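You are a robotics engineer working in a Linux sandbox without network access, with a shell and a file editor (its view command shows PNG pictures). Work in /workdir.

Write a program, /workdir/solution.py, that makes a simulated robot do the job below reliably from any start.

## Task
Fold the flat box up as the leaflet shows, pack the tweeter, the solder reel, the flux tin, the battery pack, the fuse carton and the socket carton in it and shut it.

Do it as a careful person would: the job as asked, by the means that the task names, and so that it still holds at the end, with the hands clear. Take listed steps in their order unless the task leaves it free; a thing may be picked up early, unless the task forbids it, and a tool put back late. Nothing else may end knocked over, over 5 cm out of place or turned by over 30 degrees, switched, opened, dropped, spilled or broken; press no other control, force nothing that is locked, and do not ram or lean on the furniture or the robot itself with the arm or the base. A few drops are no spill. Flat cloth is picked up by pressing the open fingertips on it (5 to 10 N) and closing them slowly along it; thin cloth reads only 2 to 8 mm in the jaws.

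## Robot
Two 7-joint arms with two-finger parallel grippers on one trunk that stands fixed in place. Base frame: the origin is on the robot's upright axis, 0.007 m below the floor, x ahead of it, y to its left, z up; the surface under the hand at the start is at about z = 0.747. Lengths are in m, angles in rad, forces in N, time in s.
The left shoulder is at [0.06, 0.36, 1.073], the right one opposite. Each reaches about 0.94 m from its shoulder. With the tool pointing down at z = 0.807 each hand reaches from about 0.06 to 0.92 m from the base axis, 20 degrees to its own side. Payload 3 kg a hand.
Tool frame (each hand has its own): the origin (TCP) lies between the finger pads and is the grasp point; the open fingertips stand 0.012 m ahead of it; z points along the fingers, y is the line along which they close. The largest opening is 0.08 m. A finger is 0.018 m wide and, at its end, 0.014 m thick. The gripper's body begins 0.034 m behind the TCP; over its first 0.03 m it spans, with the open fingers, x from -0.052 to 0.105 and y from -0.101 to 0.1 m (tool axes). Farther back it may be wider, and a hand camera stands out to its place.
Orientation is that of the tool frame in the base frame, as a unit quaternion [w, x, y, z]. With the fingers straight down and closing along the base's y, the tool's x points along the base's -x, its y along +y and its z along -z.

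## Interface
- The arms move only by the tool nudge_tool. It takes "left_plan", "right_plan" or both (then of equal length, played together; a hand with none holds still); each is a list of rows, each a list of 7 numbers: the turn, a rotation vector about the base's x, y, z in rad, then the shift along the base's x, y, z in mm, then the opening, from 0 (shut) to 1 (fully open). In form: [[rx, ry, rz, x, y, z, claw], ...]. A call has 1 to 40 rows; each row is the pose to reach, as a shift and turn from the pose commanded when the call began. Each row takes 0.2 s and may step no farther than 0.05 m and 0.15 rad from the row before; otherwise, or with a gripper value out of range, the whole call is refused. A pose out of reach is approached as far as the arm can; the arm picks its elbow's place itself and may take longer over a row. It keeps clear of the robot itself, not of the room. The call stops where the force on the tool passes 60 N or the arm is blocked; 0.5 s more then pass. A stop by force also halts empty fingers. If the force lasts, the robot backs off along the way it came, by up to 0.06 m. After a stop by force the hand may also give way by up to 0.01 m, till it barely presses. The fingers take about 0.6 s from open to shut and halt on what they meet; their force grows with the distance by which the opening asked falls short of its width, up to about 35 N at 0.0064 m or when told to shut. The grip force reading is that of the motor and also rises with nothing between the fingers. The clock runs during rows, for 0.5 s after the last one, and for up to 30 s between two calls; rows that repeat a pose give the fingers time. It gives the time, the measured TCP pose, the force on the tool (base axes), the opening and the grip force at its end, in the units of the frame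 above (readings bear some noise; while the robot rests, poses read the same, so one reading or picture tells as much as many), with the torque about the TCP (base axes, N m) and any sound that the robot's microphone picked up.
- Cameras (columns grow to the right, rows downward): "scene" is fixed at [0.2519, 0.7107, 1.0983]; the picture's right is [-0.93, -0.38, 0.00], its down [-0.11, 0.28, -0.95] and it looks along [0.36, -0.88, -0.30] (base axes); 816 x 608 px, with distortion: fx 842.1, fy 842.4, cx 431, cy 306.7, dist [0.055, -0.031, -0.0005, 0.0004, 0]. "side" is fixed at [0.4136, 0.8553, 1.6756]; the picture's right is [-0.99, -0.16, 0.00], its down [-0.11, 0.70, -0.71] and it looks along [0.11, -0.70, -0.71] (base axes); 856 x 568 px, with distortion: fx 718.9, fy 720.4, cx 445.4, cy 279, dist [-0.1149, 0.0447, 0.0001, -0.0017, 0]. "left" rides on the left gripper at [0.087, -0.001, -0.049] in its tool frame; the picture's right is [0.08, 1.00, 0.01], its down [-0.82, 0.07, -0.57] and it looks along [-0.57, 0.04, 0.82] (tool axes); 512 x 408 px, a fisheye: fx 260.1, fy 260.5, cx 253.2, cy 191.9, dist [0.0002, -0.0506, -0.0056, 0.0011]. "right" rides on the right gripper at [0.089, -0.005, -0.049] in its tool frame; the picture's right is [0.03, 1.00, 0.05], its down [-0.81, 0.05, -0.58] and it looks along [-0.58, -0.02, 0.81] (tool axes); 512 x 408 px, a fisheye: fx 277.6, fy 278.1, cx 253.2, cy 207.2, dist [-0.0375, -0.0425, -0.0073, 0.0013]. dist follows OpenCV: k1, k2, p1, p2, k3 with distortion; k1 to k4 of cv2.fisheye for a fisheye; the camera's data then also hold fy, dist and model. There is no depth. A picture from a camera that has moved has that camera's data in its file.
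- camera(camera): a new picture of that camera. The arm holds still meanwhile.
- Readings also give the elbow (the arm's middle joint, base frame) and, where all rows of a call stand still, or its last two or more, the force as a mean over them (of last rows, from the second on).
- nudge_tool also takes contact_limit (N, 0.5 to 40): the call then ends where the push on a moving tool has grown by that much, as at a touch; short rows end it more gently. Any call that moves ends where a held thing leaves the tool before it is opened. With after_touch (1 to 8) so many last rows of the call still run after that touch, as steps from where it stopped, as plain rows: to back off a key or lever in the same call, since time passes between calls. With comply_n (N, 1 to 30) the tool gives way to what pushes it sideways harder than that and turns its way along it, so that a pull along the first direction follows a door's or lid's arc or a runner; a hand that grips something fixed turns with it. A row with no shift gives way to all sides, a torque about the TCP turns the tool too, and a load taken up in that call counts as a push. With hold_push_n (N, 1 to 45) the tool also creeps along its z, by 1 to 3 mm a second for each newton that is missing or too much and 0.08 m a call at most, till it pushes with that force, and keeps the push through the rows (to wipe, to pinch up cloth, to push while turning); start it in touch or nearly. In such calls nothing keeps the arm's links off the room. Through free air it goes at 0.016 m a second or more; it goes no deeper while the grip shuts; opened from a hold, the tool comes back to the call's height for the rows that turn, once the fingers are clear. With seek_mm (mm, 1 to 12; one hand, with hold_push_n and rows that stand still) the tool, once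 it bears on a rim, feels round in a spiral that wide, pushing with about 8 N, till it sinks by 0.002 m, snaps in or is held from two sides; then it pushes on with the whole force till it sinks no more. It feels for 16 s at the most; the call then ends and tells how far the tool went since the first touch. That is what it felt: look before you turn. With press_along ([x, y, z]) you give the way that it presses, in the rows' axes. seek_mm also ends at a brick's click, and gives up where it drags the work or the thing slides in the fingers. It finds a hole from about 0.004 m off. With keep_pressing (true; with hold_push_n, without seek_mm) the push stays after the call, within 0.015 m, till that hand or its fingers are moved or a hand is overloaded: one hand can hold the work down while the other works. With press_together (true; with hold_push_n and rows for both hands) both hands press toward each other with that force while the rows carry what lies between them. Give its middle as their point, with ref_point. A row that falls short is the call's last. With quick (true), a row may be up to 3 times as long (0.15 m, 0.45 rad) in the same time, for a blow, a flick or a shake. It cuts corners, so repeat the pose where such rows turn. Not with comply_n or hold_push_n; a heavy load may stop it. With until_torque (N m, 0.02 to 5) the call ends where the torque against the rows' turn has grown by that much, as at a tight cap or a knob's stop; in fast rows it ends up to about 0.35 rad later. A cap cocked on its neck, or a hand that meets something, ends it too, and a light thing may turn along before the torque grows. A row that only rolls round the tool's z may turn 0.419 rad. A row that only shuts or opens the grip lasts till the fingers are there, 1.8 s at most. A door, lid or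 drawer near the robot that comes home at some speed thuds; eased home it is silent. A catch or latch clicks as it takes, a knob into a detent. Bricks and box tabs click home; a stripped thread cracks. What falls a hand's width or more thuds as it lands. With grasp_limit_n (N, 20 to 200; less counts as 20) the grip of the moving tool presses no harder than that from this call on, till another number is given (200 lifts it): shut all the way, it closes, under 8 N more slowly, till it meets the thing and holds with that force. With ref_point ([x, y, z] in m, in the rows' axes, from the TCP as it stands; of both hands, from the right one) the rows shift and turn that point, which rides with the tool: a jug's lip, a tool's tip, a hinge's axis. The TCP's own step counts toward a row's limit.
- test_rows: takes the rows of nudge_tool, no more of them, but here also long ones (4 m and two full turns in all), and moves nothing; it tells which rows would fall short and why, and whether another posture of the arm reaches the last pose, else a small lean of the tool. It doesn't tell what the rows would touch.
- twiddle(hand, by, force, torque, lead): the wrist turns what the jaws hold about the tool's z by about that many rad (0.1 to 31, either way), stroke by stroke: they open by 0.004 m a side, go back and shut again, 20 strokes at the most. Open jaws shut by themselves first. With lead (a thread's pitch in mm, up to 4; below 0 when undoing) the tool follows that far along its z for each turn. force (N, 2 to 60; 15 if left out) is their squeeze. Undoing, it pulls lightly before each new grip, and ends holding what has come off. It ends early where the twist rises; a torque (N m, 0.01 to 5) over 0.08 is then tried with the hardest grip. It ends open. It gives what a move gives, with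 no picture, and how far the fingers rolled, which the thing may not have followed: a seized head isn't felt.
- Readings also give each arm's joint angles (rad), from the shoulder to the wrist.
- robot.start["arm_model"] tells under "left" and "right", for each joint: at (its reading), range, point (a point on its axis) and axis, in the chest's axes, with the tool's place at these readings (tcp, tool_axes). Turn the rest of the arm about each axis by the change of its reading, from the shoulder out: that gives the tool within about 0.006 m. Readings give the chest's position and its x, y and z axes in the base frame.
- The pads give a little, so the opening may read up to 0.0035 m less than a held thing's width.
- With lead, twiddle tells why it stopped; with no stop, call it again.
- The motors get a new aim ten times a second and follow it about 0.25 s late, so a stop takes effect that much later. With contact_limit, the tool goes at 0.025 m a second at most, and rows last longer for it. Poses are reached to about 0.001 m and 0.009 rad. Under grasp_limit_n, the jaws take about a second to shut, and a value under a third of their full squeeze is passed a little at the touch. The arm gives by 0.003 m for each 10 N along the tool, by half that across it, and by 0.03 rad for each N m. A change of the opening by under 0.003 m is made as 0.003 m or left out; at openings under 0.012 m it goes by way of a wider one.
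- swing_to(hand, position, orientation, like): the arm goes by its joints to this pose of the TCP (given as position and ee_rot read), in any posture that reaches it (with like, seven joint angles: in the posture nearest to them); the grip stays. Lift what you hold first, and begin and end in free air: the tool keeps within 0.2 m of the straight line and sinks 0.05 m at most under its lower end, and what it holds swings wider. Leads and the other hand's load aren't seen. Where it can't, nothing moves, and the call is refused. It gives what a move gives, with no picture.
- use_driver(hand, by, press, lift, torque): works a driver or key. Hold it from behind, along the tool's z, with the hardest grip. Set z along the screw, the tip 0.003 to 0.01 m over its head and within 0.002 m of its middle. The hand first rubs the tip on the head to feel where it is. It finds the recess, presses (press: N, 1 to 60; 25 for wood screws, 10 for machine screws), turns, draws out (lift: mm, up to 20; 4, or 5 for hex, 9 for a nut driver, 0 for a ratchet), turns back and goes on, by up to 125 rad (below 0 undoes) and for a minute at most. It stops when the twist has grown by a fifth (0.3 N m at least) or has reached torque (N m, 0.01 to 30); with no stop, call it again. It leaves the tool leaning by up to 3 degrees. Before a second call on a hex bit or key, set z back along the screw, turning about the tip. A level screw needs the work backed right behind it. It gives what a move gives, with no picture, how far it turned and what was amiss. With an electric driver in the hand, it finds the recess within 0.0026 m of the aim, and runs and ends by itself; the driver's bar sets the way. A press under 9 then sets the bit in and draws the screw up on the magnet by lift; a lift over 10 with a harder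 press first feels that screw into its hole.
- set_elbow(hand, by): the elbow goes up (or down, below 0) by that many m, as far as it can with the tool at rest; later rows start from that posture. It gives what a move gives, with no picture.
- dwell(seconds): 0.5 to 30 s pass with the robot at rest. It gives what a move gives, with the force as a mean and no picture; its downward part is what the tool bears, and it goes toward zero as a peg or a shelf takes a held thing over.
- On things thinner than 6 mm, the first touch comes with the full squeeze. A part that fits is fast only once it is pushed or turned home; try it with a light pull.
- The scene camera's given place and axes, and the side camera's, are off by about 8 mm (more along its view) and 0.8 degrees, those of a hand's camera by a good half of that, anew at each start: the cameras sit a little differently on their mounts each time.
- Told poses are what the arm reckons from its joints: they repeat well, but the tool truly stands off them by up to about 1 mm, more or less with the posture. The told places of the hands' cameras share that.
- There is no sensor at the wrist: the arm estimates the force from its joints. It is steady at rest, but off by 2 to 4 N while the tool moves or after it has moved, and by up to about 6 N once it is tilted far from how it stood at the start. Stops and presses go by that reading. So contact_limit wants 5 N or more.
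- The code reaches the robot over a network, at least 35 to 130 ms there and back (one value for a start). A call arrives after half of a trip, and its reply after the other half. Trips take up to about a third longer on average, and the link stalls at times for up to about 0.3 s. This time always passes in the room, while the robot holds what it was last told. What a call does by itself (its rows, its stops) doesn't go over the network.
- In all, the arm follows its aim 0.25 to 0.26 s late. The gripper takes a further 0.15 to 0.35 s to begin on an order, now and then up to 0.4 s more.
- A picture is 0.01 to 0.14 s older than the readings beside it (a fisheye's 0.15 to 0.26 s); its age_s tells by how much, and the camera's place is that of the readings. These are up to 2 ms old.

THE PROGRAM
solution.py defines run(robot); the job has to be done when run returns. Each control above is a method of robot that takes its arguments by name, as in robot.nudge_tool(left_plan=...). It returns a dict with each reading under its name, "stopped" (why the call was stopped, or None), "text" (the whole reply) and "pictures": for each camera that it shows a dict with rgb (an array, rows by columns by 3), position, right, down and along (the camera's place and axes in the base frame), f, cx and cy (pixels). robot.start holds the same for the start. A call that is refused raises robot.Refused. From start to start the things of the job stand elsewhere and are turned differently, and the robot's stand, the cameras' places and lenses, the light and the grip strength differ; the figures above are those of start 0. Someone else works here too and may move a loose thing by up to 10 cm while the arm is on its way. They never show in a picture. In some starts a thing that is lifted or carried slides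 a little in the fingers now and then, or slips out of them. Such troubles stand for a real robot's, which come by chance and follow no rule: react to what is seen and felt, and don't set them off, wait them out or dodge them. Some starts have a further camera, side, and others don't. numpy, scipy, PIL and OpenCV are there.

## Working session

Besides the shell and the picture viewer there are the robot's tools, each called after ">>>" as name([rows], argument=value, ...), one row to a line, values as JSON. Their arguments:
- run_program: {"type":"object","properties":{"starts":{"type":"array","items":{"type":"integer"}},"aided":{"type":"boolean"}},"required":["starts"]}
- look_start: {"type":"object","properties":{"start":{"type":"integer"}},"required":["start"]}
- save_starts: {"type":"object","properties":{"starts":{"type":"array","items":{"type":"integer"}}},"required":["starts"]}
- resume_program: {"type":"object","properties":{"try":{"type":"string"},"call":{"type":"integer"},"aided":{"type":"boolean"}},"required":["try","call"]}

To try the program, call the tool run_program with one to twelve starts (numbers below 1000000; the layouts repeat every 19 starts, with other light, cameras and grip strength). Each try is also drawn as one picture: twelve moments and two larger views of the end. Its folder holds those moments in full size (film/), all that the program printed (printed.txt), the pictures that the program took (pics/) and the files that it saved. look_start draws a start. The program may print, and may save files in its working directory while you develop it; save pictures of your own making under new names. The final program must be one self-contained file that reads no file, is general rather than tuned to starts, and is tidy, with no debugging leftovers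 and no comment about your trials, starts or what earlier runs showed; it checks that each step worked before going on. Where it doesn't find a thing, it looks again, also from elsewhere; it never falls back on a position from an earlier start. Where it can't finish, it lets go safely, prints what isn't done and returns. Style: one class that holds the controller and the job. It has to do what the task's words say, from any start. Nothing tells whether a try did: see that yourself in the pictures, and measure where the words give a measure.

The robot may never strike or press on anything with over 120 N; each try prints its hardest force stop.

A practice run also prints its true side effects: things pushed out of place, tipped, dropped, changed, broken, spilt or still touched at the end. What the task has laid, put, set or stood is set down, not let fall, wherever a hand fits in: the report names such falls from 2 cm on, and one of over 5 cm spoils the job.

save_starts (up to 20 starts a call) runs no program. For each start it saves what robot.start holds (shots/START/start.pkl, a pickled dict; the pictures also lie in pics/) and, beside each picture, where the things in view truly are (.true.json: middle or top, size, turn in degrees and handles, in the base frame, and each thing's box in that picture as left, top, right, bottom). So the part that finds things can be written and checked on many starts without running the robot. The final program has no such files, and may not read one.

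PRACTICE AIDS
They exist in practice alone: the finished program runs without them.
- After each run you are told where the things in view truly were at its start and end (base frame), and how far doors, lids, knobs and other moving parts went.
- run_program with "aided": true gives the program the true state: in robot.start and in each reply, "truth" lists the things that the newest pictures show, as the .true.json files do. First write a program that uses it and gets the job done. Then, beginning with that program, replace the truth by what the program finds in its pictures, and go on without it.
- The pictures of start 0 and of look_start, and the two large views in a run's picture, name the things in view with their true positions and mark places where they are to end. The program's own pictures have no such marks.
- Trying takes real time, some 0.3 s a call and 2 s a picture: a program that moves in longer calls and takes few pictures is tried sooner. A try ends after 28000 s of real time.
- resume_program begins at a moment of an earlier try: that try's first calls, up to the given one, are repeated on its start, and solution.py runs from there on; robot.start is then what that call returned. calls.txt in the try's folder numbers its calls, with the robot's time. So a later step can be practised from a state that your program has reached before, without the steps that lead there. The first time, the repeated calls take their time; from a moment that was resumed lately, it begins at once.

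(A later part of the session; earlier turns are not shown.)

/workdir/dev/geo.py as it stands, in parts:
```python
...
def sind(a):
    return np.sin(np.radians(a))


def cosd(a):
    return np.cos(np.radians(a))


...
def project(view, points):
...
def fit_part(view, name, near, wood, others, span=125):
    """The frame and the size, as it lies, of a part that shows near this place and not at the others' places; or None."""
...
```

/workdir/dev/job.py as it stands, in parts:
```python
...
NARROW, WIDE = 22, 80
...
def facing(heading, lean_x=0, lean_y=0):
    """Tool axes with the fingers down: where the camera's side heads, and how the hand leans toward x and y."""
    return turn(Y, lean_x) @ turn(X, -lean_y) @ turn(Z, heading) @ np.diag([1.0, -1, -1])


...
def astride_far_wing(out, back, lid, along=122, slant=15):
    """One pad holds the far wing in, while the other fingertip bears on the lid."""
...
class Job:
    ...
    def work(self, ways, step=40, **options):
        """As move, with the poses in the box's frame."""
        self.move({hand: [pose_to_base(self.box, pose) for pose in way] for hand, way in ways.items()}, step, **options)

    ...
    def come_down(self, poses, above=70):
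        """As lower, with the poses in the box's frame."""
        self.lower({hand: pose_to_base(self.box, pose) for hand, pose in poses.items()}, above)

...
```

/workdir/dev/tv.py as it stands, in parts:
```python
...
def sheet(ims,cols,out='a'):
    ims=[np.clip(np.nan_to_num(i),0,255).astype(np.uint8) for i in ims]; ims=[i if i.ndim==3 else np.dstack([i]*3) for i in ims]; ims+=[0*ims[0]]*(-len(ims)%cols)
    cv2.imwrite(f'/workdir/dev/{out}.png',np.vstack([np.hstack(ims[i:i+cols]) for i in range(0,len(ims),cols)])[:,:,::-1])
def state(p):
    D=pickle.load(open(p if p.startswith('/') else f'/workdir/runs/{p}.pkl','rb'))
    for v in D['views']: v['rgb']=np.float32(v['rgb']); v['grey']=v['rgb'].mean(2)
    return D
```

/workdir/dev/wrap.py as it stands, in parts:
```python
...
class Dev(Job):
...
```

```bash
cd /workdir/runs; for s in 18 6 13; do echo == $s; head -40 060_start$s/rep.txt | cut -c1-170; done
```

```text
== 18
24 32s #0 1.00 b[-0. 2. 2.] y-0 
46 74s #1 1.00 b[1. 1. 2.] y-0 
68 119s #2 1.00 b[1. 2. 2.] y-0 s+=46/44
93 171s #3 1.00 b[1. 2. 2.] y-1 s-=50/49
107 202s #4 0.94 b[1. 2. 2.] y-0 be-=-7/0 fe+=-7/0 s-=84/82 s+=84/81 be+=-7/0 fe-=-6/0
107 202s #5 0.95 b[1. 2. 2.] y-0 
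123 233s #6 0.94 b[1. 2. 2.] y-0 fe-=80/81
  ! 140 fold_front ['stopped in row 2 (left hand): the held thing left the tool; the commanded pose is now the ']
158 296s #7 0.87 b[2. 2. 2.] y-1 in=105/98 to=74/70 s-=88/87 s+=60/85 fr=90/82 fe-=90/86
158 296s #8 0.87 b[2. 2. 2.] y-0 
174 328s #9 0.90 b[2. 2. 2.] y-1 be-=92/88 in=102/98 to=77/70
198 387s #10 0.90 b[2. 2. 2.] y-1 li=6/7
220 436s #11 0.92 b[1. 2. 2.] y-1 w+=56/56
242 484s #12 0.91 b[1. 2. 2.] y-0 w-=57/58
265 540s #13 0.90 b[1. 1. 2.] y-0 fl=96/96
396 766s #14 0.00 b[1. 1. 2.] y-0 
412 798s #15 0.91 b[1. 1. 2.] y0 in=105/98 to=74/70
603 1226s #16 0.00 b[1. 0. 2.] y0 in=101/98 li=9/8 to=78/70
== 6
23 31s #0 0.99 b[-1. 0. 1.] y0 
93 137s #1 1.00 b[1. 1. 1.] y0 
117 187s #2 1.00 b[0. 1. 1.] y0 s+=43/44
140 234s #3 1.00 b[-0. 1. 1.] y-0 s-=51/51
152 258s #4 1.00 b[0. 1. 1.] y1 s+=82/81 s-=82/82
167 287s #5 0.98 b[-0. 1. 1.] y1 fe+=80/80 s+=80/81
183 318s #6 0.98 b[1. 1. 1.] y1 s-=80/82 fe-=80/83
  ! 201 fold_front ['stopped in row 2 (left hand): the held thing left the tool; the commanded pose is now the ']
  ! 206 fold_front ['heard: click, click']
213 377s #7 0.96 b[0. 2. 1.] y0 to=80/69 in=99/98 fr=89/82 fe+=90/88 s+=89/87 s-=89/87 fe-=90/83
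229 410s #8 0.95 b[-0. 2. 1.] y0 be+=92/92
246 440s #9 0.94 b[-0. 1. 1.] y0 be-=91/90
  ! 258 raise_edge ['stopped in row 16 (left hand): the force on the tool passed its limit at 60 N (the reading']
263 476s #10 0.97 b[0. 1. 1.] y0 ba=3/0
332 598s #11 0.94 b[-1. 1. 1.] y0 li=11/15 w+=53/51
354 644s #12 0.94 b[-0. 2. 1.] y-0 w-=56/56
412 784s #13 0.86 b[ 0. -1. 1.] y0 w-=17/56 fl=94/96
  ! 441 lower ['stopped in row 5 (left hand): the force on the tool changed by as much as was asked; the c']
  ! 466 carry ['heard: thud', 'stopped in row 7 (right hand): the held thing left the tool; the commanded pose is now the']
4108 5800s #14 0.00 b[-1. -0. 1.] y0 
== 13
24 31s #0 1.00 b[1. 1. 1.] y-0 
  ! 37 carry ['stopped in row 1 (left hand): the held thing left the tool; the commanded pose is now the ']
102 149s #1 1.00 b[1. 2. 1.] y0 
125 197s #2 1.00 b[0. 2. 1.] y0 s+=41/41
148 242s #3 1.00 b[0. 2. 1.] y-0 s-=50/49
160 269s #4 0.96 b[-0. 2. 1.] y0 fe-=-8/0 s+=79/78 be-=-8/0 s-=85/83
160 269s #5 0.96 b[-0. 2. 1.] y0 
222 372s #6 0.93 b[0. 3. 1.] y-0 fe-=80/82
  ! 338 raise_edge ['stopped in row 13 (left hand): the force on the tool passed its limit at 60 N (the reading']
477 840s #7 0.00 b[-1. 3. 1.] y0 to=28/12 s+=76/75
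```

```bash
cd /workdir/runs; L(){ awk -v a=$2 -v b=$3 '$1>=a&&$1<=b' $1/log.txt | grep -v "tuck_elbow\|lower:19" | cut -d' ' -f1,3- | cut -c1-160; }; L 060_start18 178 194; echo; L 060_start18 412 434; echo;  L 060_start6 250 262
```

```text
178 lower:200 l[ -0 -78 55] f[1 1 0] g80 b[2 2 2] y-1
179 pin:500 l[ -0 -78 48] f[ 7 -1 17] g80 b[2 2 2] y-1
182 lower:200 l[ -0 -77 48] f[ 6 -1 17] g80 r[-119 300 4] f[ 1 -1 -1] g22 b[2 2 2] y-1
183 raise_edge:521 l[ -0 -78 48] f[ 6 -1 17] g80 r[-120 290 2] f[-1 11 -1] g21 b[1 2 2] y0
184 raise_edge:523 l[ -0 -79 48] f[ 6 -3 17] g80 r[-115 292 2] f[-4 10 -2] g21 b[1 0 2] y0 w-=-3
185 raise_edge:523 l[ -0 -79 48] f[ 6 -5 18] g80 r[-115 292 3] f[-3 6 -1] g21 b[1 0 2] y-1
186 raise_edge:528 l[ -1 -79 48] f[ 6 -4 17] g80 r[-112 224 129] f[ 1 1 -1] g80 b[1 0 2] y-1 w-=2
187 fold_back:624 l[ -1 -79 48] f[ 6 -4 17] g80 r[-112 147 177] f[ 1 1 -1] g80 b[1 0 2] y-1
188 fold_back:627 l[ -1 -79 48] f[ 6 -4 17] g80 r[-112 59 125] f[ 0 1 -1] g80 b[1 0 2] y-1
189 fold_back:630 l[ -1 -79 48] f[ 5 -5 17] g80 r[-45 175 127] f[ 1 -2 -1] g80 b[1 0 2] y-1 li=17
190 fold_back:630 l[ -1 -79 48] f[ 6 -5 18] g80 r[-45 218 10] f[ 1 0 -1] g80 b[1 0 2] y-1 li=3
191 fold_back:631 l[ -1 -79 48] f[ 5 -4 17] g80 r[-45 218 3] f[ 1 -1 5] g80 b[1 0 2] y-1 li=0
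192 fold_back:632 l[ -1 -79 48] f[ 5 -4 17] g80 b[1 0 2] y-1
193 fold_back:633 l[ -1 -79 48] f[ 5 -4 17] g80 r[-45 185 114] f[ 1 0 -2] g80 b[1 0 2] y-1 li=6
194 rise:208 l[ 0 -79 110] f[ 0 0 -0] g80 r[-45 185 113] f[ 1 -1 -3] g80 b[1 1 2] y-1

415 lower:200 r[-86 304 6] f[ 1 0 -1] g80 b[1 1 2] y0
419 lower:200 l[ 0 -78 55] f[ 0 0 -0] g80 b[1 1 2] y0
420 pin:500 l[ -0 -78 49] f[ 7 -3 20] g80 b[1 1 2] y0 in=102 to=77
421 raise_lid:684 l[ -0 -77 49] f[ 6 -1 19] g80 r[-85 114 184] f[ 0 0 -2] g80 b[1 1 2] y0 s+=63
422 raise_lid:686 l[ -0 -77 49] f[ 6 -2 19] g80 r[-85 13 139] f[ 0 1 -1] g80 b[1 1 2] y0
423 raise_lid:687 l[ -0 -77 49] f[ 6 -2 19] g80 b[1 1 2] y0
424 raise_lid:688 l[ -0 -77 49] f[ 6 -2 19] g80 r[-85 77 162] f[-0 -1 -2] g80 b[1 1 2] y0
425 shut:696 l[177 49 137] f[ 1 1 -0] g80 b[1 1 2] y0
426 shut:698 l[171 49 137] f[ 0 1 -3] g80 r[-85 77 161] f[-1 -1 -3] g80 b[1 1 2] y0
427 shut:699 l[133 49 137] f[-0 2 -1] g80 r[-49 77 162] f[-1 -0 -1] g80 b[1 1 2] y0
428 shut:700 l[136 -48 39] f[ 1 2 -0] g80 r[-47 -27 65] f[-0 2 -1] g80 b[1 1 2] y0
429 shut:701 l[152 -47 40] f[ 1 1 -2] g80 r[-61 -26 65] f[ 1 0 -2] g80 b[1 1 2] y0
430 shut:702 l[177 -43 57] f[1 1 0] g80 r[-60 -24 76] f[ 1 -0 -2] g80 b[1 1 2] y0
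431 shut:704 r[-60 -32 45] f[ 2 0 -1] g80 b[1 1 2] y0
432 shut:705 b[1 1 2] y0
433 rise:208 l[176 -44 110] f[-1 1 0] g80 r[-60 -31 110] f[-0 0 -2] g80 b[1 1 2] y0
434 look_from:243 l[ 20 -140 220] f[2 1 0] g80 r[-45 240 230] f[ 0 0 -3] g80 b[1 1 2] y0

250 lower:200 l[ 0 -78 55] f[-0 -0 1] g80 b[-0 1 1] y0
251 pin:500 l[ -0 -78 48] f[ 6 -0 21] g80 b[-0 2 1] y0
254 lower:200 l[ -1 -78 48] f[ 5 -0 22] g80 r[-119 299 4] f[ 1 -0 2] g22 b[-1 2 1] y0
255 raise_edge:521 l[ -2 -79 48] f[ 2 -5 20] g80 r[-121 288 2] f[-1 6 1] g22 b[-2 -1 1] y0 in=98
256 raise_edge:523 l[ -2 -80 48] f[ 3 -7 19] g80 r[-116 289 2] f[-1 6 1] g22 b[-2 -2 1] y0 w-=-2
257 raise_edge:523 l[ -2 -81 48] f[ 3 -7 21] g80 r[-116 288 2] f[-3 7 0] g22 b[-2 -3 1] y0
258 raise_edge:528 r[-112 223 129] f[0 0 1] g80 b[ 23 -62 15] y6 t10
259 rise:208 l[ -2 -80 109] f[1 0 1] g80 r[-112 223 129] f[ 1 -0 1] g80 b[ 43 -110 1] y11 ba=3
260 look_from:243 l[ 20 -140 219] f[0 1 0] g80 r[-46 240 230] f[ 1 -1 1] g80 b[ 43 -110 1] y11
```

View /workdir/runs/060_start18/film.png

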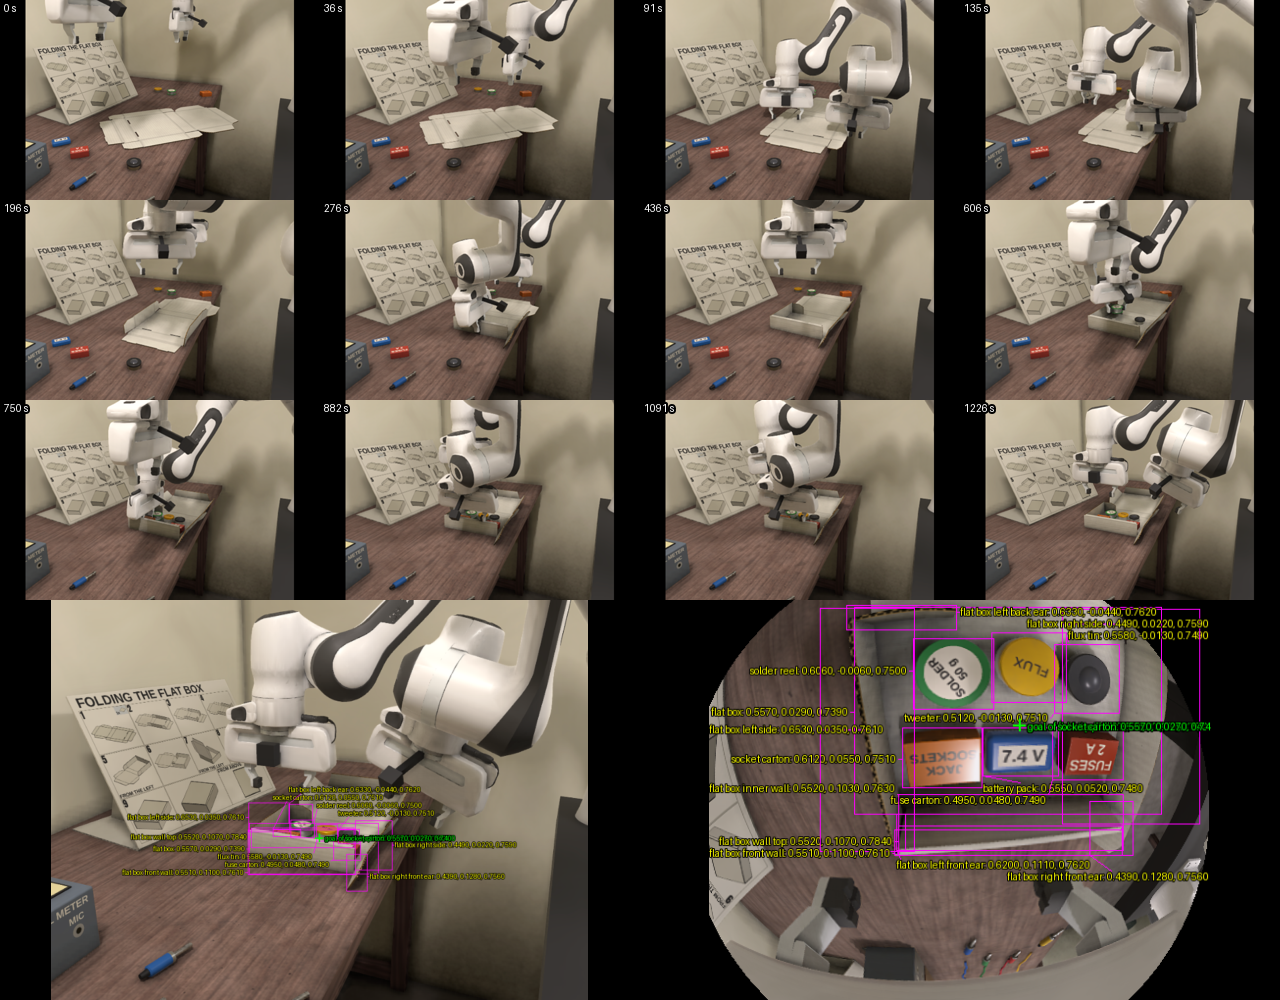

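```bash
cd /workdir/dev; grep -n "def back2" -A22 steps.py | cut -c1-220; grep -n "def close3" -A32 steps.py | cut -c1-220; grep -n "def half\|def raise\|def lid" steps.py
```

```text
97:def back2(d):
98-    def W(y,z,ly=0,lx=0,yaw=0,g=80):
99-        R=rot('z',yaw)@ori(0,lx,ly); return (np.array([-30,y,z])-R@np.array([0,13.5+g/2,0.]),R,g)
100-    go=lambda way,**kw:d.go(B=[W(*w) for w in way],**kw)
101-    def V(y,z,ly=0,lx=-6,yaw=0):
102-        R=rot('z',yaw)@ori(0,lx,ly); return (np.array([-112,y,z])-R@np.array([0,53.5,0.]),R,80)
103-    def C(b,l,r,ly=0): u=b+l; return V(81.5+45*cosd(b)+r*cosd(u)+1.5*sind(u),1.5+45*sind(b)+r*sind(u)-1.5*cosd(u),ly)
104-    g2=lambda way,**kw:d.go(B=[V(y,z,0,lx,17+yaw) for y,z,lx,yaw in way],**kw); Y=263
105-    g2([(280,80,0,0),(280,10,0,0)]); g2([(280,-1,0,0),(Y,-1,0,0),(Y,2,0,0)],step=4); d.show('pre','B')
106-    for k in range(2): g2([(Y+1,2,0,10),(Y+1,2,12,10),(Y,2,12,0),(Y+1,2,12,-10),(Y+1,2,-12,-10),(Y,2,-12,0),(Y+1,2,-12,10),(Y+1,2,0,10),(Y,2,0,0)]); d.show('cycle','B'); Y-=1
107-    for t in(30,60,85):
108-        d.go(B=[V(81.5+185*cosd(u)-4,187*sind(u)-10,0,-6*min(1,u/40),17*max(0,1-u/60)) for u in(t-20,t-10,t)],step=12); d.show(f'{t}','B')
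109-    d.go(B=[C(68,32,122),C(76,34,115,5),C(84,36,115,10)],step=12); d.show('120','B')
110-    d.go(B=[C(90,41,115,10)],step=8); d.show('131','B'); print({t['name']:t['now'] for t in d.pic('scene')['truth'] if 'now' in t})
111-    d.go(B=[C(76,34,118,5),C(60,28,128),C(45,15,140),V(200,260)],step=20); d.show('rest','')
112-    R=lambda u,r:(81.5+r*cosd(u)-107,3+r*sind(u))
113-    go([(10,255),R(80,212)]+[R(u,r) for u,r in((65,208),(50,200),(35,192),(20,190),(8,190),(2,190))],step=20); go([(164.5,1)],step=4); d.show('flat','B')
114-    d.wait(4); go([R(15,190),R(35,190)],step=20); d.show('flat rel','')
115-def wings(d):
116-    Y=214;hinge=92;length=38;E=130
117-    def W(s,x,z,a=0,ly=0,yaw=0):
118-        R=rot('z',-s*yaw)@ori(-90*s,-a*s,ly); return (np.array([s*x,Y,z])-R@np.array([0,53.5,0.]),R,80)
119-    def both(way,**kw): d.go(F=[W(1,*w) for w in way],B=[W(-1,*w) for w in way],**kw)
235:def close3(d):
236-    def E(u,h=12,r=198):
237-        p,R,g=straddle(-122,90,0); return (np.array([p[0],81.5+r*cosd(u)-2,199*sind(u)-h]),R,g)
238-    d.go(B=[E(0,-140,225),E(0,-40,225),E(0,-6,225)]); pinwall(d,-30)
239-    d.go(B=[E(0,-6,200)]+[E(u) for u in(8,15,25,35,50,65,80)],step=10); d.show('up','B')
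240-    d.go(B=[straddle(-122,*w) for w in((62,28,138),(72,32,128),(80,38,122),(86,41,122))],step=10); d.show('127','B'); d.wait(2)
241-    d.go(B=[straddle(-122,*w) for w in((76,36),(68,32))],step=20); d.show('back','')
242-    d.go(F=[[-30,-78,70],([160,-100,120],ori(-100,15),80),wingpose(1,150,68,32)]); d.rebox(); lidangles(d)
243-    both=lambda way,**kw:d.go(F=[wingpose(1,*w) for w in way],B=[straddle(-w[0],*w[1:]) for w in way],**kw)
244-    both([(122,68,32)]); both([(85,68,32)],step=4); d.show('grip')
245-    for w in((72,48),(76,60),(80,72),(82,80),(85,82)):
246-        both([(85,*w)],step=8); d.show(f'{w}')
247-    d.pic('side')
248-    both([(100,85,82)],step=6); d.go(F=[wingpose(1,150,80,70)],B=[straddle(-100,85,82,122,0)]); d.show('rel','B')
249-    d.go(B=[straddle(-100,90,90,122,0)],step=4); d.show('home','B');  d.go(B=[d.tip(d.B,False)-[0,0,4]],step=2); d.show('press','B'); d.wait(4)
250-    d.go(B=[d.tip(d.B,False)+[0,0,100]]); lidangles(d); d.wait(20); lidangles(d); d.pic('side')
163:def raise2(d):
182:def lidpt(b,l,s,n):
186:def lidangles(d):
```

```bash
cd /workdir; cat > solution.py <<'E'
import sys; sys.path.insert(0,'/workdir/dev')
from wrap import *
def run(robot):
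    j=Dev(robot,'060_start18/412')
    tip, tool, _ = astride_far_wing(122, 90, 0)
    j.come_down({j.aft: (np.array([tip[0], 304, 6]), tool, WIDE)}, 110)
    j.work({j.fore:[((200,100,150),facing(-20,0,0),WIDE)]})
    j.robot.camera(camera='left')
    for angle in (0, 8, 15, 25, 35):
        j.work({j.aft: [((tip[0], 79.5 + 198 * cosd(angle), max(199 * sind(angle) - 12, 6)), tool, WIDE)]}, 10)
        j.robot.camera(camera='left')
E
cat dev/mont.py
```

```text
import sys,glob,cv2,numpy as np
# mont.py out cols scale x0,y0,x1,y1 files...
out,cols,sc,box=sys.argv[1],int(sys.argv[2]),float(sys.argv[3]),sys.argv[4]
ims=[]
for f in sys.argv[5:]:
    im=cv2.imread(f)
    if box!='-': x0,y0,x1,y1=map(int,box.split(',')); im=im[y0:y1,x0:x1]
    im=cv2.resize(im,None,fx=sc,fy=sc,interpolation=cv2.INTER_CUBIC if sc>1 else cv2.INTER_AREA)
    cv2.putText(im,f.split('/')[-1][:-4],(3,14),0,.5,(0,255,255)); ims.append(im)
h=max(i.shape[0] for i in ims); w=max(i.shape[1] for i in ims)
M=np.zeros((h*((len(ims)+cols-1)//cols),w*cols,3),np.uint8)
for k,im in enumerate(ims): M[k//cols*h:k//cols*h+im.shape[0],k%cols*w:k%cols*w+im.shape[1]]=im
cv2.imwrite(out,M)
```

>>> resume_program(try="060_start18", call=412, aided=true)

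```text
start 18: the program ran to its end; ended at 811 s after 15 calls; force stops 0; side effects: spares lid is still touched; picture: runs/061_start18/film.png
truly, at the start (base frame, m): flat box middle [0.567, 0.058, 0.739], turned 137.0 degrees; tweeter middle [0.49, 0.313, 0.748], turned 67.0 degrees; flat box inside top [0.566, 0.057, 0.74], turned 137.0 degrees; solder reel middle [0.658, -0.327, 0.747], turned -33.0 degrees; flux tin middle [0.739, -0.335, 0.746], turned -22.0 degrees; battery pack middle [0.755, 0.306, 0.745], turned -126.0 degrees; fuse carton middle [0.659, 0.33, 0.746], turned 45.0 degrees; socket carton middle [0.495, -0.378, 0.748], turned 42.0 degrees; flat box left lid wing middle [0.507, -0.167, 0.739], turned to 0.0 degrees (shut 90.0, open 0.0); flat box left back ear middle [0.583, -0.099, 0.739], turned to 0.0 degrees (shut 90.0, open 0.0); flat box right front ear middle [0.552, 0.217, 0.739], turned to -0.0 degrees (shut 90.0, open 0.0); blue jack plug middle [0.565, 0.419, 0.744], turned 172.0 degrees; flat box inner wall middle [0.673, 0.172, 0.739], turned to -0.0 degrees (shut 90.0, open 0.0); flat box lid middle [0.429, -0.091, 0.739], turned to -0.0 degrees (shut 90.0, open 0.0); flat box wall top middle [0.656, 0.153, 0.739], turned to -0.0 degrees (shut 90.0, open 0.0); flat box left side middle [0.654, -0.023, 0.739], turned to 0.0 degrees (shut 90.0, open 0.0)
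truly, at the end (base frame, m): flat box middle [0.555, 0.03, 0.739], turned -176.0 degrees; tweeter middle [0.511, -0.012, 0.751], turned 116.0 degrees; flat box inside top [0.555, 0.028, 0.74], turned -176.0 degrees; solder reel middle [0.605, -0.004, 0.75], turned -50.0 degrees; flux tin middle [0.557, -0.012, 0.749], turned -13.0 degrees; battery pack middle [0.554, 0.052, 0.748], turned -176.0 degrees; fuse carton middle [0.494, 0.048, 0.749], turned 3.0 degrees; socket carton middle [0.61, 0.056, 0.751], turned 4.0 degrees; flat box left lid wing middle [0.669, -0.14, 0.808], turned to 56.9 degrees (shut 90.0, open 0.0); flat box lid flap middle [0.571, -0.199, 0.857], turned to 95.6 degrees (shut 90.0, open 0.0); flat box lid middle [0.568, -0.154, 0.795], turned to 31.2 degrees (shut 90.0, open 0.0); flat box right lid wing middle [0.466, -0.154, 0.808], turned to 56.0 degrees (shut 90.0, open 0.0); flat box right back ear middle [0.453, -0.081, 0.757], turned to -7.2 degrees (shut 90.0, open 0.0); flat box left back ear middle [0.632, -0.043, 0.762], turned to 91.7 degrees (shut 90.0, open 0.0); flat box right side middle [0.448, 0.022, 0.758], turned to 60.7 degrees (shut 90.0, open 0.0); flat box back wall middle [0.563, -0.074, 0.742], turned to 9.1 degrees (shut 90.0, open 0.0)
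truly, parts that move: flat box left lid wing turns from 90 (shut) to 0 (open) degrees: 0 at the start, -2.8 to 106.3 on the way, 56.9 at the end; flat box left back ear turns from 90 (shut) to 0 (open) degrees: 0 at the start, -20.5 to 158.6 on the way, 91.7 at the end; flat box right front ear turns from 90 (shut) to 0 (open) degrees: -0 at the start, -20.8 to -0 on the way, -9 at the end; flat box inner wall turns from 90 (shut) to 0 (open) degrees: -0 at the start, -0 to 112.4 on the way, 104.9 at the end; flat box lid turns from 90 (shut) to 0 (open) degrees: -0 at the start, -0 to 31.2 on the way, 31.2 at the end; flat box wall top turns from 90 (shut) to 0 (open) degrees: -0 at the start, -0 to 77.8 on the way, 73.9 at the end; flat box left side turns from 90 (shut) to 0 (open) degrees: 0 at the start, 0 to 145.1 on the way, 88.5 at the end; flat box right side turns from 90 (shut) to 0 (open) degrees: 0 at the start, 0 to 145.3 on the way, 60.7 at the end
```

```bash
cd /workdir; cut -d' ' -f1,3- runs/061_start18/log.txt | tail -5; python dev/mont.py dev/a.png 3 0.8 - runs/061_start18/pics/*left.png; sed -n 182,200p dev/steps.py | cut -c1-200; grep -n "def straddle" -A8 dev/steps.py | cut -c1-200; head -12 runs/047_start3/printed.txt | cut -c1-200; grep -n "^up\|^127\|^back\|^flat" runs/047_start3/printed.txt | cut -c1-220
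```

```text
418 run:10 r[-86 278 6] f[-1 2 -0] g80 b[ 1 -0 2] y0 fl=113
420 run:10 r[-86 276 16] f[-1 1 -3] g80 b[ 2 -0 2] y0 li=10 fl=108
422 run:10 r[-85 270 40] f[ 1 -0 -3] g80 b[ 2 -0 2] y0 li=16 fl=96 ba=3
424 run:10 r[-86 259 72] f[-0 1 -3] g80 b[ 2 -0 2] y0 li=23 ba=6
426 run:10 r[-86 242 102] f[ 0 0 -3] g80 b[ 2 -0 2] y0 li=31 ba=9
def lidpt(b,l,s,n):
    u=b+l; return np.array([81.5+45*cosd(b)+s*cosd(u)-n*sind(u),1.5+45*sind(b)+s*sind(u)+n*cosd(u)])
def wingpose(s,x,b,l,S=122,n=20,lean=25,yaw=20):
    R=rot('z',-s*yaw)@ori(-90*s,lean*s); return (np.array([s*x,*lidpt(b,l,S,n)])-R@np.array([9,53.5,0.]),R,80)
def lidangles(d):
    t={}
    for c in('scene',): t.update({x['name']:x for x in d.r.camera(camera=c)['truth']})
    l=t['flat box lid']; c=(np.array(l['centre'])*1000-d.o)@d.Rb
    b=min(np.arange(0,100,.5),key=lambda b:np.linalg.norm(lidpt(b,l['now'],76.5,0)-c[1:]))
    print('   lid',b,l['now'],{SHORT[n[9:]]:x['now'] for n,x in t.items() if 'now' in x}); return b,l['now']
def close1(d):
    W=lambda y,z:(np.array([0,y+53.5,z]),ori(0),80)
    d.go(B=[W(310,200),W(310,70)]); pinwall(d,0)
    d.go(B=[W(81.5+194*cosd(u),196*sind(u)-12) for u in(28,35,50,65,80)],step=10); d.show('up','B')
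    d.go(B=[W(*lidpt(b,l,s,-1.5)) for b,l,s in((66,28,135),(74,34,128),(80,38,125))],step=10); d.show('118','B'); d.wait(2)
    d.go(B=[W(*lidpt(b,l,s,-1.5)) for b,l,s in((66,28,135),(50,20,140),(35,10,145))]+[W(240,260)],step=20); d.show('raised','')
    d.go(F=[[0,-78,120]])
def close2(d):
    d.go(F=[wingpose(1,150,50,30)],B=[([-170,240,260],ori(90),80),wingpose(-1,150,50,30)]); d.rebox()
230:def straddle(x,b,l,S=122,gam=15):
231-    """x: place of the outer pad's front corner; inner pad's front corner on the lid's back"""
232-    e=min(90,180-b-l); c=np.array([-cosd(gam),-sind(gam)*sind(e),-sind(gam)*cosd(e)])
233-    z=np.array([0,0,-1.]); z-=c*(c@z); z/=np.linalg.norm(z); R=np.column_stack([np.cross(-c,z),-c,z])
234-    inner=np.array([x+80*cosd(gam),*lidpt(b,l,S,-1.5)]); return (inner+40*c+9*R[:,0],R,80)
235-def close3(d):
236-    def E(u,h=12,r=198):
237-        p,R,g=straddle(-122,90,0); return (np.array([p[0],81.5+r*cosd(u)-2,199*sind(u)-h]),R,g)
238-    d.go(B=[E(0,-140,225),E(0,-40,225),E(0,-6,225)]); pinwall(d,-30)
cycle t=321 B[ 0.4 367.8 0.9] e[ 0.4 2.3 -1.1] f[-1.6 4.6 -0.9] g79.4 box[ 0. -1. 13.] y180 t7 BW=5 FLAP=10 LBE=94 LID=3 LW=53 RBE=95 RS=89 RW=50
90 t=326 B[ 0.9 327.1 32. ] e[ 0.9 1. -1.4] f[-1.7 2.5 -4. ] g79.6 box[ 0. -1. 13.] y180 t7 FLAP=102
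   ~ clearance [ 19.2 205.2]
top t=334 B[ -0.5 302.9 12.7] e[-0.5 -0.8 1.2] f[ 0.3 -3.1 3.6] g80.0 box[-0.9 -3. 14. ] y180 t8 FLAP=159 FW=89 IW=99 LS=89 RFE=90 WT=80
flap t=342 box[-0.9 -6. 1. ] y180 t0 FLAP=94
[0.195, 0.023, 0.049, 2.552, 0.005, 0.567, 0.244] [0.1469, -0.3388, 1.387] 346.0
tweeter t=357 box[0. 0. 1.] y180 t0
solder reel t=372 box[0. 0. 1.] y180 t0
flux tin t=388 box[0. 0. 1.] y180 t0
battery pack t=405 box[0. 0. 1.] y180 t0
fuse carton t=422 box[0. 0. 1.] y180 t0
[0.215, 0.024, 0.031, 2.552, 0.0, 0.564, 0.246] [0.1481, -0.3381, 1.387] 427.5
17:up t=469 B[-85.3 113.8 184.6] e[ 0.4 -0.1 0.6] f[-1.9 1.3 -2.1] g80.0 box[0. 0. 1.] y180 t0 LID=22
18:127 t=473 B[-84.9 12.8 139.5] e[ 0.4 -0.1 1.1] f[ 0.7 1.1 -0.6] g80.0 box[0. 0. 1.] y180 t0 LID=35
19:back t=477 box[0. 0. 1.] y180 t0 LID=22
```

View /workdir/dev/a.png

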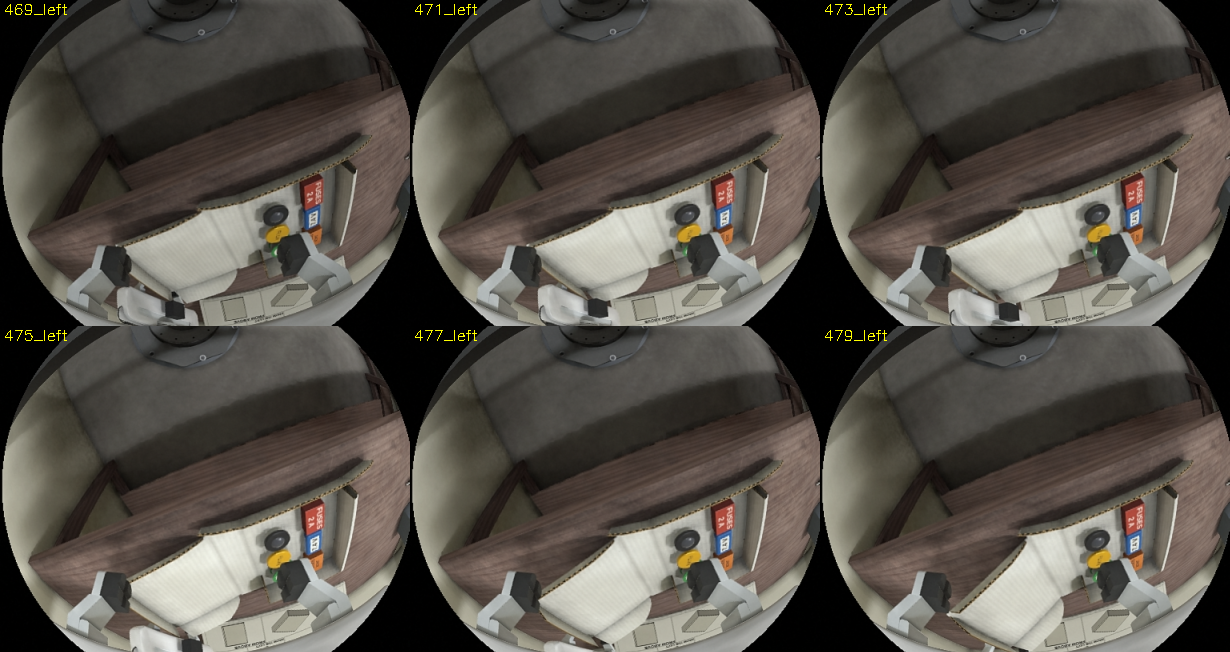

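```bash
cd /workdir/runs; cat > ../dev/L <<'E'
#!/bin/bash
awk -v a=$2 -v b=$3 '$1>=a&&$1<=b' /workdir/runs/$1/log.txt | grep -v "tuck_elbow\|lower:\|look_from" | cut -d' ' -f1,3- | sed 's/\[ /[/g; s/ g80//g' | cut -c1-150
E
chmod +x ../dev/L; L=../dev/L; $L 060_start6 264 412 | grep -v "raise_edge:523.*y-\?[0-9]$"; echo; $L 060_start13 160 222 | grep "fe-\|fold_ear:586"; cat ../runs/060_start6/printed.txt | head -5 | cut -c1-200
```

```text
264 close_up:330 l[-29 -24 130] f[1 -0 0] r[3 487 249] f[1 -1 1] b[0 1 1] y0
271 take:377 l[-141 -99 1] f[0 1 2] g39 b[0 1 1] y0
272 carry:391 l[-140 -100 74] f[-0 1 2] g39 b[0 1 1] y0
273 carry:392 l[-202 -122 74] f[0 1 -1] g39 b[0 1 1] y0
276 carry:400 l[-202 -122 26] f[-0 0 1] g51 b[0 1 1] y0
277 carry:401 l[-202 -122 91] f[-0 0 1] g51 b[0 1 1] y0
278 close_up:330 l[-202 -122 130] f[1 1 0] r[3 486 249] f[1 -0 0] b[0 1 1] y0
281 close_up:330 l[-222 -118 130] f[0 0 0] r[3 486 249] f[1 -0 1] b[0 1 1] y0
288 take:377 l[-70 -159 5] f[1 0 3] g44 b[0 1 1] y0
289 carry:391 l[-70 -159 35] f[-0 1 0] g44 b[0 1 1] y0
290 carry:392 l[-75 -224 35] f[1 1 1] g44 b[0 1 1] y0
293 carry:400 l[-75 -224 30] f[-0 0 2] g56 b[0 1 1] y0
294 carry:401 l[-74 -224 95] f[-0 1 1] g56 b[0 1 1] y0
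295 close_up:330 l[-74 -224 130] f[-1 2 1] r[3 486 249] f[0 -0 1] b[0 1 1] y0
305 slide_box:476 l[0 -78 32] f[-1 0 2] g10 b[-1 1 1] y0
306 slide_box:482 l[-17 37 32] f[1 -1 1] g10 b[-9 115 1] y-7 to=82
307 rise:208 l[0 -78 110] f[0 0 -0] g20 r[-53 120 229] f[1 -1 2] b[-1 1 1] y0
311 fold_side:540 l[149 150 90] f[0 -1 2] g22 r[-148 290 90] f[1 -1 1] b[-1 2 1] y-0
316 pin:500 r[-99 232 6] f[7 -0 23] b[0 4 25] y-0 t12
317 pin:503 r[-99 232 5] f[7 -1 31] b[0 4 25] y-0 t12
321 raise_edge:521 l[153 191 1] f[9 -4 -1] g21 r[-99 232 5] f[6 -1 31] b[-1 4 25] y-0 t12 w+=3
322 raise_edge:523 l[148 186 1] f[8 -5 0] g21 r[-103 232 5] f[-2 -1 29] b[-8 3 25] y-1 t12 w+=10
323 raise_edge:523 l[146 187 1] f[7 -2 -2] g22 r[-103 233 6] f[-4 -2 28] b[-10 3 25] y-1 t12 w+=18
324 raise_edge:523 l[144 186 1] f[7 -2 -1] g22 r[-104 233 6] f[-4 -1 28] b[-13 2 24] y-2 t12 w+=24
325 raise_edge:528 l[137 193 23] f[4 3 6] g79 r[-103 233 6] f[-3 -2 28] b[-12 3 24] y-1 t12 w+=100
326 fold_side:545 r[-103 233 6] f[-3 -2 28] b[-12 2 24] y-1 t12
327 fold_side:546 l[149 192 24] f[-2 1 1] g22 r[-103 233 6] f[-3 -2 28] b[-12 2 24] y-1 t12 w+=53
328 fold_side:547 l[149 150 90] f[-2 2 1] g22 r[-148 290 90] f[1 -1 2] b[-13 1 1] y-2 li=11
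333 fold_side:540 l[149 150 90] f[-0 -0 2] r[-148 290 90] f[2 -1 1] g22 b[-1 2 1] y0
338 pin:500 l[99 208 5] f[3 -5 21] b[-1 3 25] y-1 t12
339 pin:503 l[99 208 5] f[4 -6 30] b[-1 3 25] y-1 t12
343 raise_edge:521 l[99 209 5] f[4 -5 30] r[-152 249 3] f[-9 1 -0] g22 b[-1 4 25] y-1 t12 w-=4
344 raise_edge:523 l[100 209 5] f[8 -4 30] r[-149 256 2] f[-9 6 -0] g21 b[-2 4 25] y-2 t12 w-=11
345 raise_edge:523 l[101 209 5] f[9 -6 31] g79 r[-147 256 2] f[-8 3 -2] g22 b[-3 5 25] y-2 t12 w-=19
346 raise_edge:523 l[101 210 5] f[10 -6 31] g79 r[-145 256 3] f[-6 5 -1] g22 b[-3 6 25] y-2 t12 w-=26
347 raise_edge:528 l[101 210 5] f[9 -5 31] g79 r[-136 249 24] f[-4 -1 6] b[-3 6 25] y-2 t12 w-=105
348 fold_side:545 l[101 210 5] f[9 -5 31] g79 b[-3 6 25] y-2 t12
349 fold_side:546 l[101 210 5] f[9 -5 31] g79 r[-149 249 24] f[1 -1 0] g23 b[-3 6 25] y-2 t12 w-=56
350 fold_side:547 l[148 150 90] f[1 1 1] r[-149 291 90] f[-0 0 2] g23 b[-4 3 1] y-2 li=11
355 fold_flap:639 r[-35 353 119] f[1 -0 1] g22 b[-0 2 1] y-0
360 pin:500 l[-36 150 4] f[-2 -3 19] b[12 -7 23] y-8 t11 w-=4
361 pin:503 l[-36 150 4] f[-2 -3 23] b[12 -7 23] y-8 t11
365 raise_edge:521 l[-36 150 3] f[-2 -4 24] r[-35 338 2] f[0 -0 1] g22 b[12 -7 23] y-8 t11
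366 raise_edge:523 l[-36 151 3] f[-2 -4 24] r[-31 334 2] f[1 -2 1] g22 b[12 -7 23] y-8 t11
367 raise_edge:523 l[-36 151 3] f[-2 -4 23] r[-31 331 2] f[1 -0 0] g22 b[12 -7 23] y-8 t11
368 raise_edge:523 l[-36 151 3] f[-2 -4 23] r[-31 329 2] f[2 -1 1] g22 b[12 -7 23] y-8 t11
369 raise_edge:528 l[-36 151 3] f[-2 -3 23] r[-35 324 22] f[1 -0 1] b[12 -7 23] y-8 t11
370 fold_flap:644 l[-36 151 3] f[-2 -3 23] r[-35 309 18] f[1 -1 1] b[12 -7 23] y-8 t11
371 fold_flap:645 l[0 -40 90] f[-2 0 3] b[13 -9 6] y-8 t3 w-=16
372 fold_flap:646 r[-35 305 12] f[1 -1 1] b[14 -9 11] y-7 t5
373 fold_flap:647 b[14 -9 11] y-7 t5
374 fold_flap:648 r[-35 359 80] f[1 -1 0] b[11 -3 1] y-8
383 slide_box:476 l[0 -78 32] f[-1 0 1] g9 b[0 -0 1] y-0
384 slide_box:482 l[19 -71 32] f[0 0 1] g9 b[3 6 1] y12
385 rise:208 l[0 -78 110] f[1 -1 0] g19 r[-45 244 230] f[1 -1 0] b[-1 1 1] y0
390 fold_flap:639 r[-35 352 119] f[1 -1 1] g22 b[-0 1 1] y0
395 pin:500 l[-35 151 4] f[1 -2 21] b[1 5 24] y-1 t12
399 raise_edge:521 l[-35 150 4] f[2 -4 22] r[-35 342 2] f[1 12 1] g20 b[0 5 24] y-1 t12 fl=2
400 raise_edge:523 l[-36 148 4] f[3 -11 23] r[-30 338 1] f[1 13 -0] g20 b[-0 0 22] y-1 t11 fl=6
401 raise_edge:523 l[-36 147 5] f[2 -13 22] r[-31 337 2] f[-1 12 1] g21 b[-1 -1 19] y-1 t9
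402 raise_edge:523 l[-37 147 4] f[1 -13 22] r[-30 335 2] f[3 8 1] g21 b[-2 -1 24] y-1 t11 fl=26
403 raise_edge:528 l[-37 147 4] f[1 -11 21] r[-35 326 22] f[-1 6 -0] g79 b[-1 -1 23] y-1 t11 li=8 fl=109
404 fold_flap:644 l[-37 147 4] f[1 -10 22] r[-35 309 19] f[1 4 2] g79 b[-1 -1 23] y-1 t11 fl=145
405 fold_flap:645 l[1 -40 90] f[-1 0 0] b[-1 -3 23] y-1 t11 fl=143
406 fold_flap:646 r[-36 304 12] f[0 -1 4] b[-1 -3 23] y-1 t11 fl=160
407 fold_flap:647 b[-1 -3 23] y-1 t11
408 fold_flap:648 r[-35 359 80] f[2 -2 -0] b[1 -9 1] y0 fl=94

215 fold_ear:581 l[-1 59 5] f[3 3 20] r[-59 -58 24] f[0 -3 0] g0 b[-0 1 1] y0 fe-=139
217 fold_ear:583 l[-1 59 5] f[3 4 20] r[-65 -106 84] f[-2 -1 -1] g0 b[-0 1 1] y0 fe-=80 s-=83
[ 286.4 -583.6  750.   176. ] [429.3  30.  750.  176. ]
Setback in folding the back wall: stopped in row 16 (left hand): the force on the tool passed its limit at 60 N (the readings are from after the stop); the commanded pose is now the measured one
Setback in packing the tweeter: stopped in row 5 (left hand): the force on the tool changed by as much as was asked; the commanded pose now lies on the row's line, as far along as the tool got
Carrying the tweeter: stopped in row 7 (right hand): the held thing left the tool; the commanded pose is now the measured one
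Setback in packing the tweeter: the tweeter was not found
```

```bash
cd /workdir/runs; awk '$1>=356&&$1<=360' 060_start6/log.txt | cut -c1-120; awk '$1>=156&&$1<=163||$1>=196&&$1<=204' 060_start13/log.txt | cut -c1-130; ../dev/L 060_start6 412 470 | cut -c1-110; awk '$1>=440&&$1<=442' 060_start6/log.txt; grep -n "def flap3" -A4 ../dev/steps.py | cut -c1-200
```

```text
356 650s lower:196 l[-35 150 70] f[-0 -0 2] g80 b[-0 2 1] y-0
357 653s tuck_elbow:224 b[21 3 1] y-2
358 654s lower:199 l[-35 150 38] f[-3 2 3] g80 b[21 3 1] y-2
359 656s lower:200 l[-35 150 11] f[0 0 4] g80 b[15 -4 24] y-7 t11 w-=26 li=9
360 658s pin:500 l[-36 150 4] f[-2 -3 19] g80 b[12 -7 23] y-8 t11 w-=4
156 263s set_sides:558 l[162 -0 97] f[-1 -0 -0] g22 r[-162 -1 96] f[-2 -2 -1] g22 b[-67 1 1] y1 fe-=-8 be+=-1 s+=79 be-=-8 fe+=-1 
157 266s look_from:243 l[-45 240 230] f[-0 -0 -2] g80 r[ 20 -141 220] f[-1 -0 2] g80 b[-67 1 1] y1
160 269s tuck_elbow:224 b[-67 1 1] y1
161 273s close_up:330 l[129 437 250] f[-0 0 -0] g80 r[ 87 -139 130] f[-2 -1 1] g80 b[-0 2 1] y0
162 276s look_from:243 r[-120 -198 130] f[-1 -0 -0] g80 b[-0 2 1] y0
196 321s tuck_elbow:224 b[-0 2 1] y0
197 324s lower:196 l[ -1 351 76] f[-1 1 -1] g22 r[ -1 -210 77] f[-3 1 1] g22 b[-0 2 1] y0
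198 325s lower:199 l[ -1 351 35] f[-0 1 -1] g22 r[ -0 -210 35] f[-0 -3 -0] g22 b[-0 2 1] y0
199 327s lower:200 l[ -0 351 7] f[-2 -0 -2] g22 r[ -0 -210 7] f[-0 -2 1] g22 b[-0 2 1] y0
200 328s slide_box:480 l[ 0 342 3] f[-1 5 2] g22 r[ -0 -201 3] f[ 0 -5 4] g22 b[-0 0 1] y0
201 333s slide_box:482 l[ 94 343 4] f[-3 6 2] g22 r[ 62 -198 4] f[-4 -6 2] g21 b[74 3 1] y3
202 334s slide_box:485 l[ -0 356 4] f[-1 -2 -1] g22 r[ -0 -214 4] f[-2 2 2] g22 b[-1 1 1] y0
203 337s rise:208 l[ -0 357 110] f[-1 -0 0] g32 r[ 0 -214 110] f[-2 0 0] g32 b[-1 1 1] y0
204 341s look_from:243 l[-45 240 230] f[-1 1 -2] g80 r[ 20 -140 220] f[-0 -1 -1] g80 b[-1 1 1] y0
413 close_up:330 l[20 -131 130] f[-1 1 3] r[-37 380 250] f[1 -0 1] b[0 -1 1] y0
421 close_up:330 l[16 -302 250] f[-0 3 1] r[-46 241 130] f[2 -1 1] b[0 -0 1] y0
436 close_up:330 l[-81 -137 129] f[0 -0 1] r[-37 380 250] f[2 -1 1] b[0 -0 1] y0
442 rise:208 l[-354 -489 110] f[0 1 1] g54 r[-37 380 250] f[1 -1 1] b[0 -0 1] y0
443 close_up:330 l[-354 -489 130] f[-1 0 2] r[-37 380 250] f[1 -1 0] b[0 -0 1] y0
458 close_up:330 l[15 -302 249] f[1 0 3] r[-108 202 129] f[1 -0 2] b[0 -0 1] y0
464 take:377 r[-131 522 5] f[1 -1 1] g42 b[0 -0 1] y0
465 carry:391 r[-131 522 99] f[1 -1 0] g42 b[0 -0 1] y0
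466 carry:392 r[-65 346 99] f[1 0 0] g28 b[0 -0 1] y0
467 carry:391 r[-65 346 99] f[1 0 1] g16 b[0 -0 1] y0
468 carry:392 r[-131 524 99] f[1 -1 2] g0 b[0 -0 1] y0
440 827s lower:199 l[-354 -489 33] f[0 1 0] g44 b[ 0 -0 1] y0
441 829s lower:200 l[-354 -489 24] f[-0 0 2] g44 b[ 0 -0 1] y0
442 832s rise:208 l[-354 -489 110] f[0 1 1] g54 r[-37 380 250] f[ 1 -1 1] g80 b[ 0 -0 1] y0
208:def flap3(d,top=164):
209-    def W(y,z,ly=0,lx=0,yaw=0,g=80):
210-        R=rot('z',yaw)@ori(0,lx,ly); return (np.array([0,y,z])-R@np.array([0,13.5+g/2,0.]),R,g)
211-    go=lambda way,**kw:d.go(B=[W(*w) for w in way],**kw)
212-    d.go(F=[[176,60,120]]); go([(328,120)])
```

```bash
cd /workdir/dev; ./L 060_start13 149 157; ls ../runs/060_start6/c4[0-9][0-9].pkl ../runs/060_start6/c5[0-3][0-9].pkl | xargs -n1 basename | tr '\n' ' '; python - <<'E'
from tv import *
import re
fs=sorted([int(re.findall(r'c(\d+)',f)[-1]) for f in glob.glob('/workdir/runs/060_start6/c*.pkl')]); fs=[f for f in fs if 415<f<530][:6]
ims=[]
for n in fs:
    D=state(f'060_start6/c{n}'); v=D['views'][0]; im=np.nan_to_num(v['rgb']).copy()
    p=D['parts'].get('tweeter'); u=project(v,p[0][:3]); cv2.circle(im,tuple(np.int32(u)),8,(0,255,0),1); ims.append(im*1.4)
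    print(n,p[0],fit_part(v,'tweeter',p[0],D['wood'],[],135))
sheet([cv2.resize(i,None,fx=.8,fy=.8) for i in ims],3)
E
```

```text
153 set_sides:554 l[142 -1 35] f[4 -0 2] r[-143 -1 34] f[-5 -2 2] b[-19 2 1] y1 s+=77 s-=133
154 set_sides:556 l[118 -0 18] f[3 1 8] r[-124 -0 23] f[-10 0 16] g79 b[-11 2 1] y-0 fe-=-7 s+=136 be-=-7 s-=141
155 set_sides:557 r[-121 -0 21] f[-7 -1 14] b[-10 2 1] y-0 fe-=-22 be+=-4 s+=137 be-=-22 fe+=-4 s-=147
156 set_sides:558 l[162 -0 97] f[-1 -0 -0] g22 r[-162 -1 96] f[-2 -2 -1] g22 b[-67 1 1] y1 fe-=-8 be+=-1 s+=79 be-=-8 fe+=-1 s-=85
c416.pkl c424.pkl c438.pkl c445.pkl c460.pkl c475.pkl c478.pkl c492.pkl c508.pkl c511.pkl c527.pkl c530.pkl 416 [ 520.3 -491.   750.    90. ] None
424 [ 520.3 -491.   750.    90. ] (array([ 559.9, -420.1,  750. ,  136. ]), array([43.1, 19.5, 43.1]))
438 [812. 492. 750. 180.] (array([820. , 499.9, 750. , 172. ]), array([47.9, 21.7, 47.9]))
445 [820.  499.9 750.  172. ] None
460 [ 520. -492.  750.  180.] (array([ 518.8, -491.5,  750. ,   90. ]), array([47.9, 47.9, 21.7]))
475 [ 518.8 -491.5  750.   180. ] (array([ 512.7, -449.5,  750. ,   90. ]), array([47.9, 47.9, 21.7]))
```

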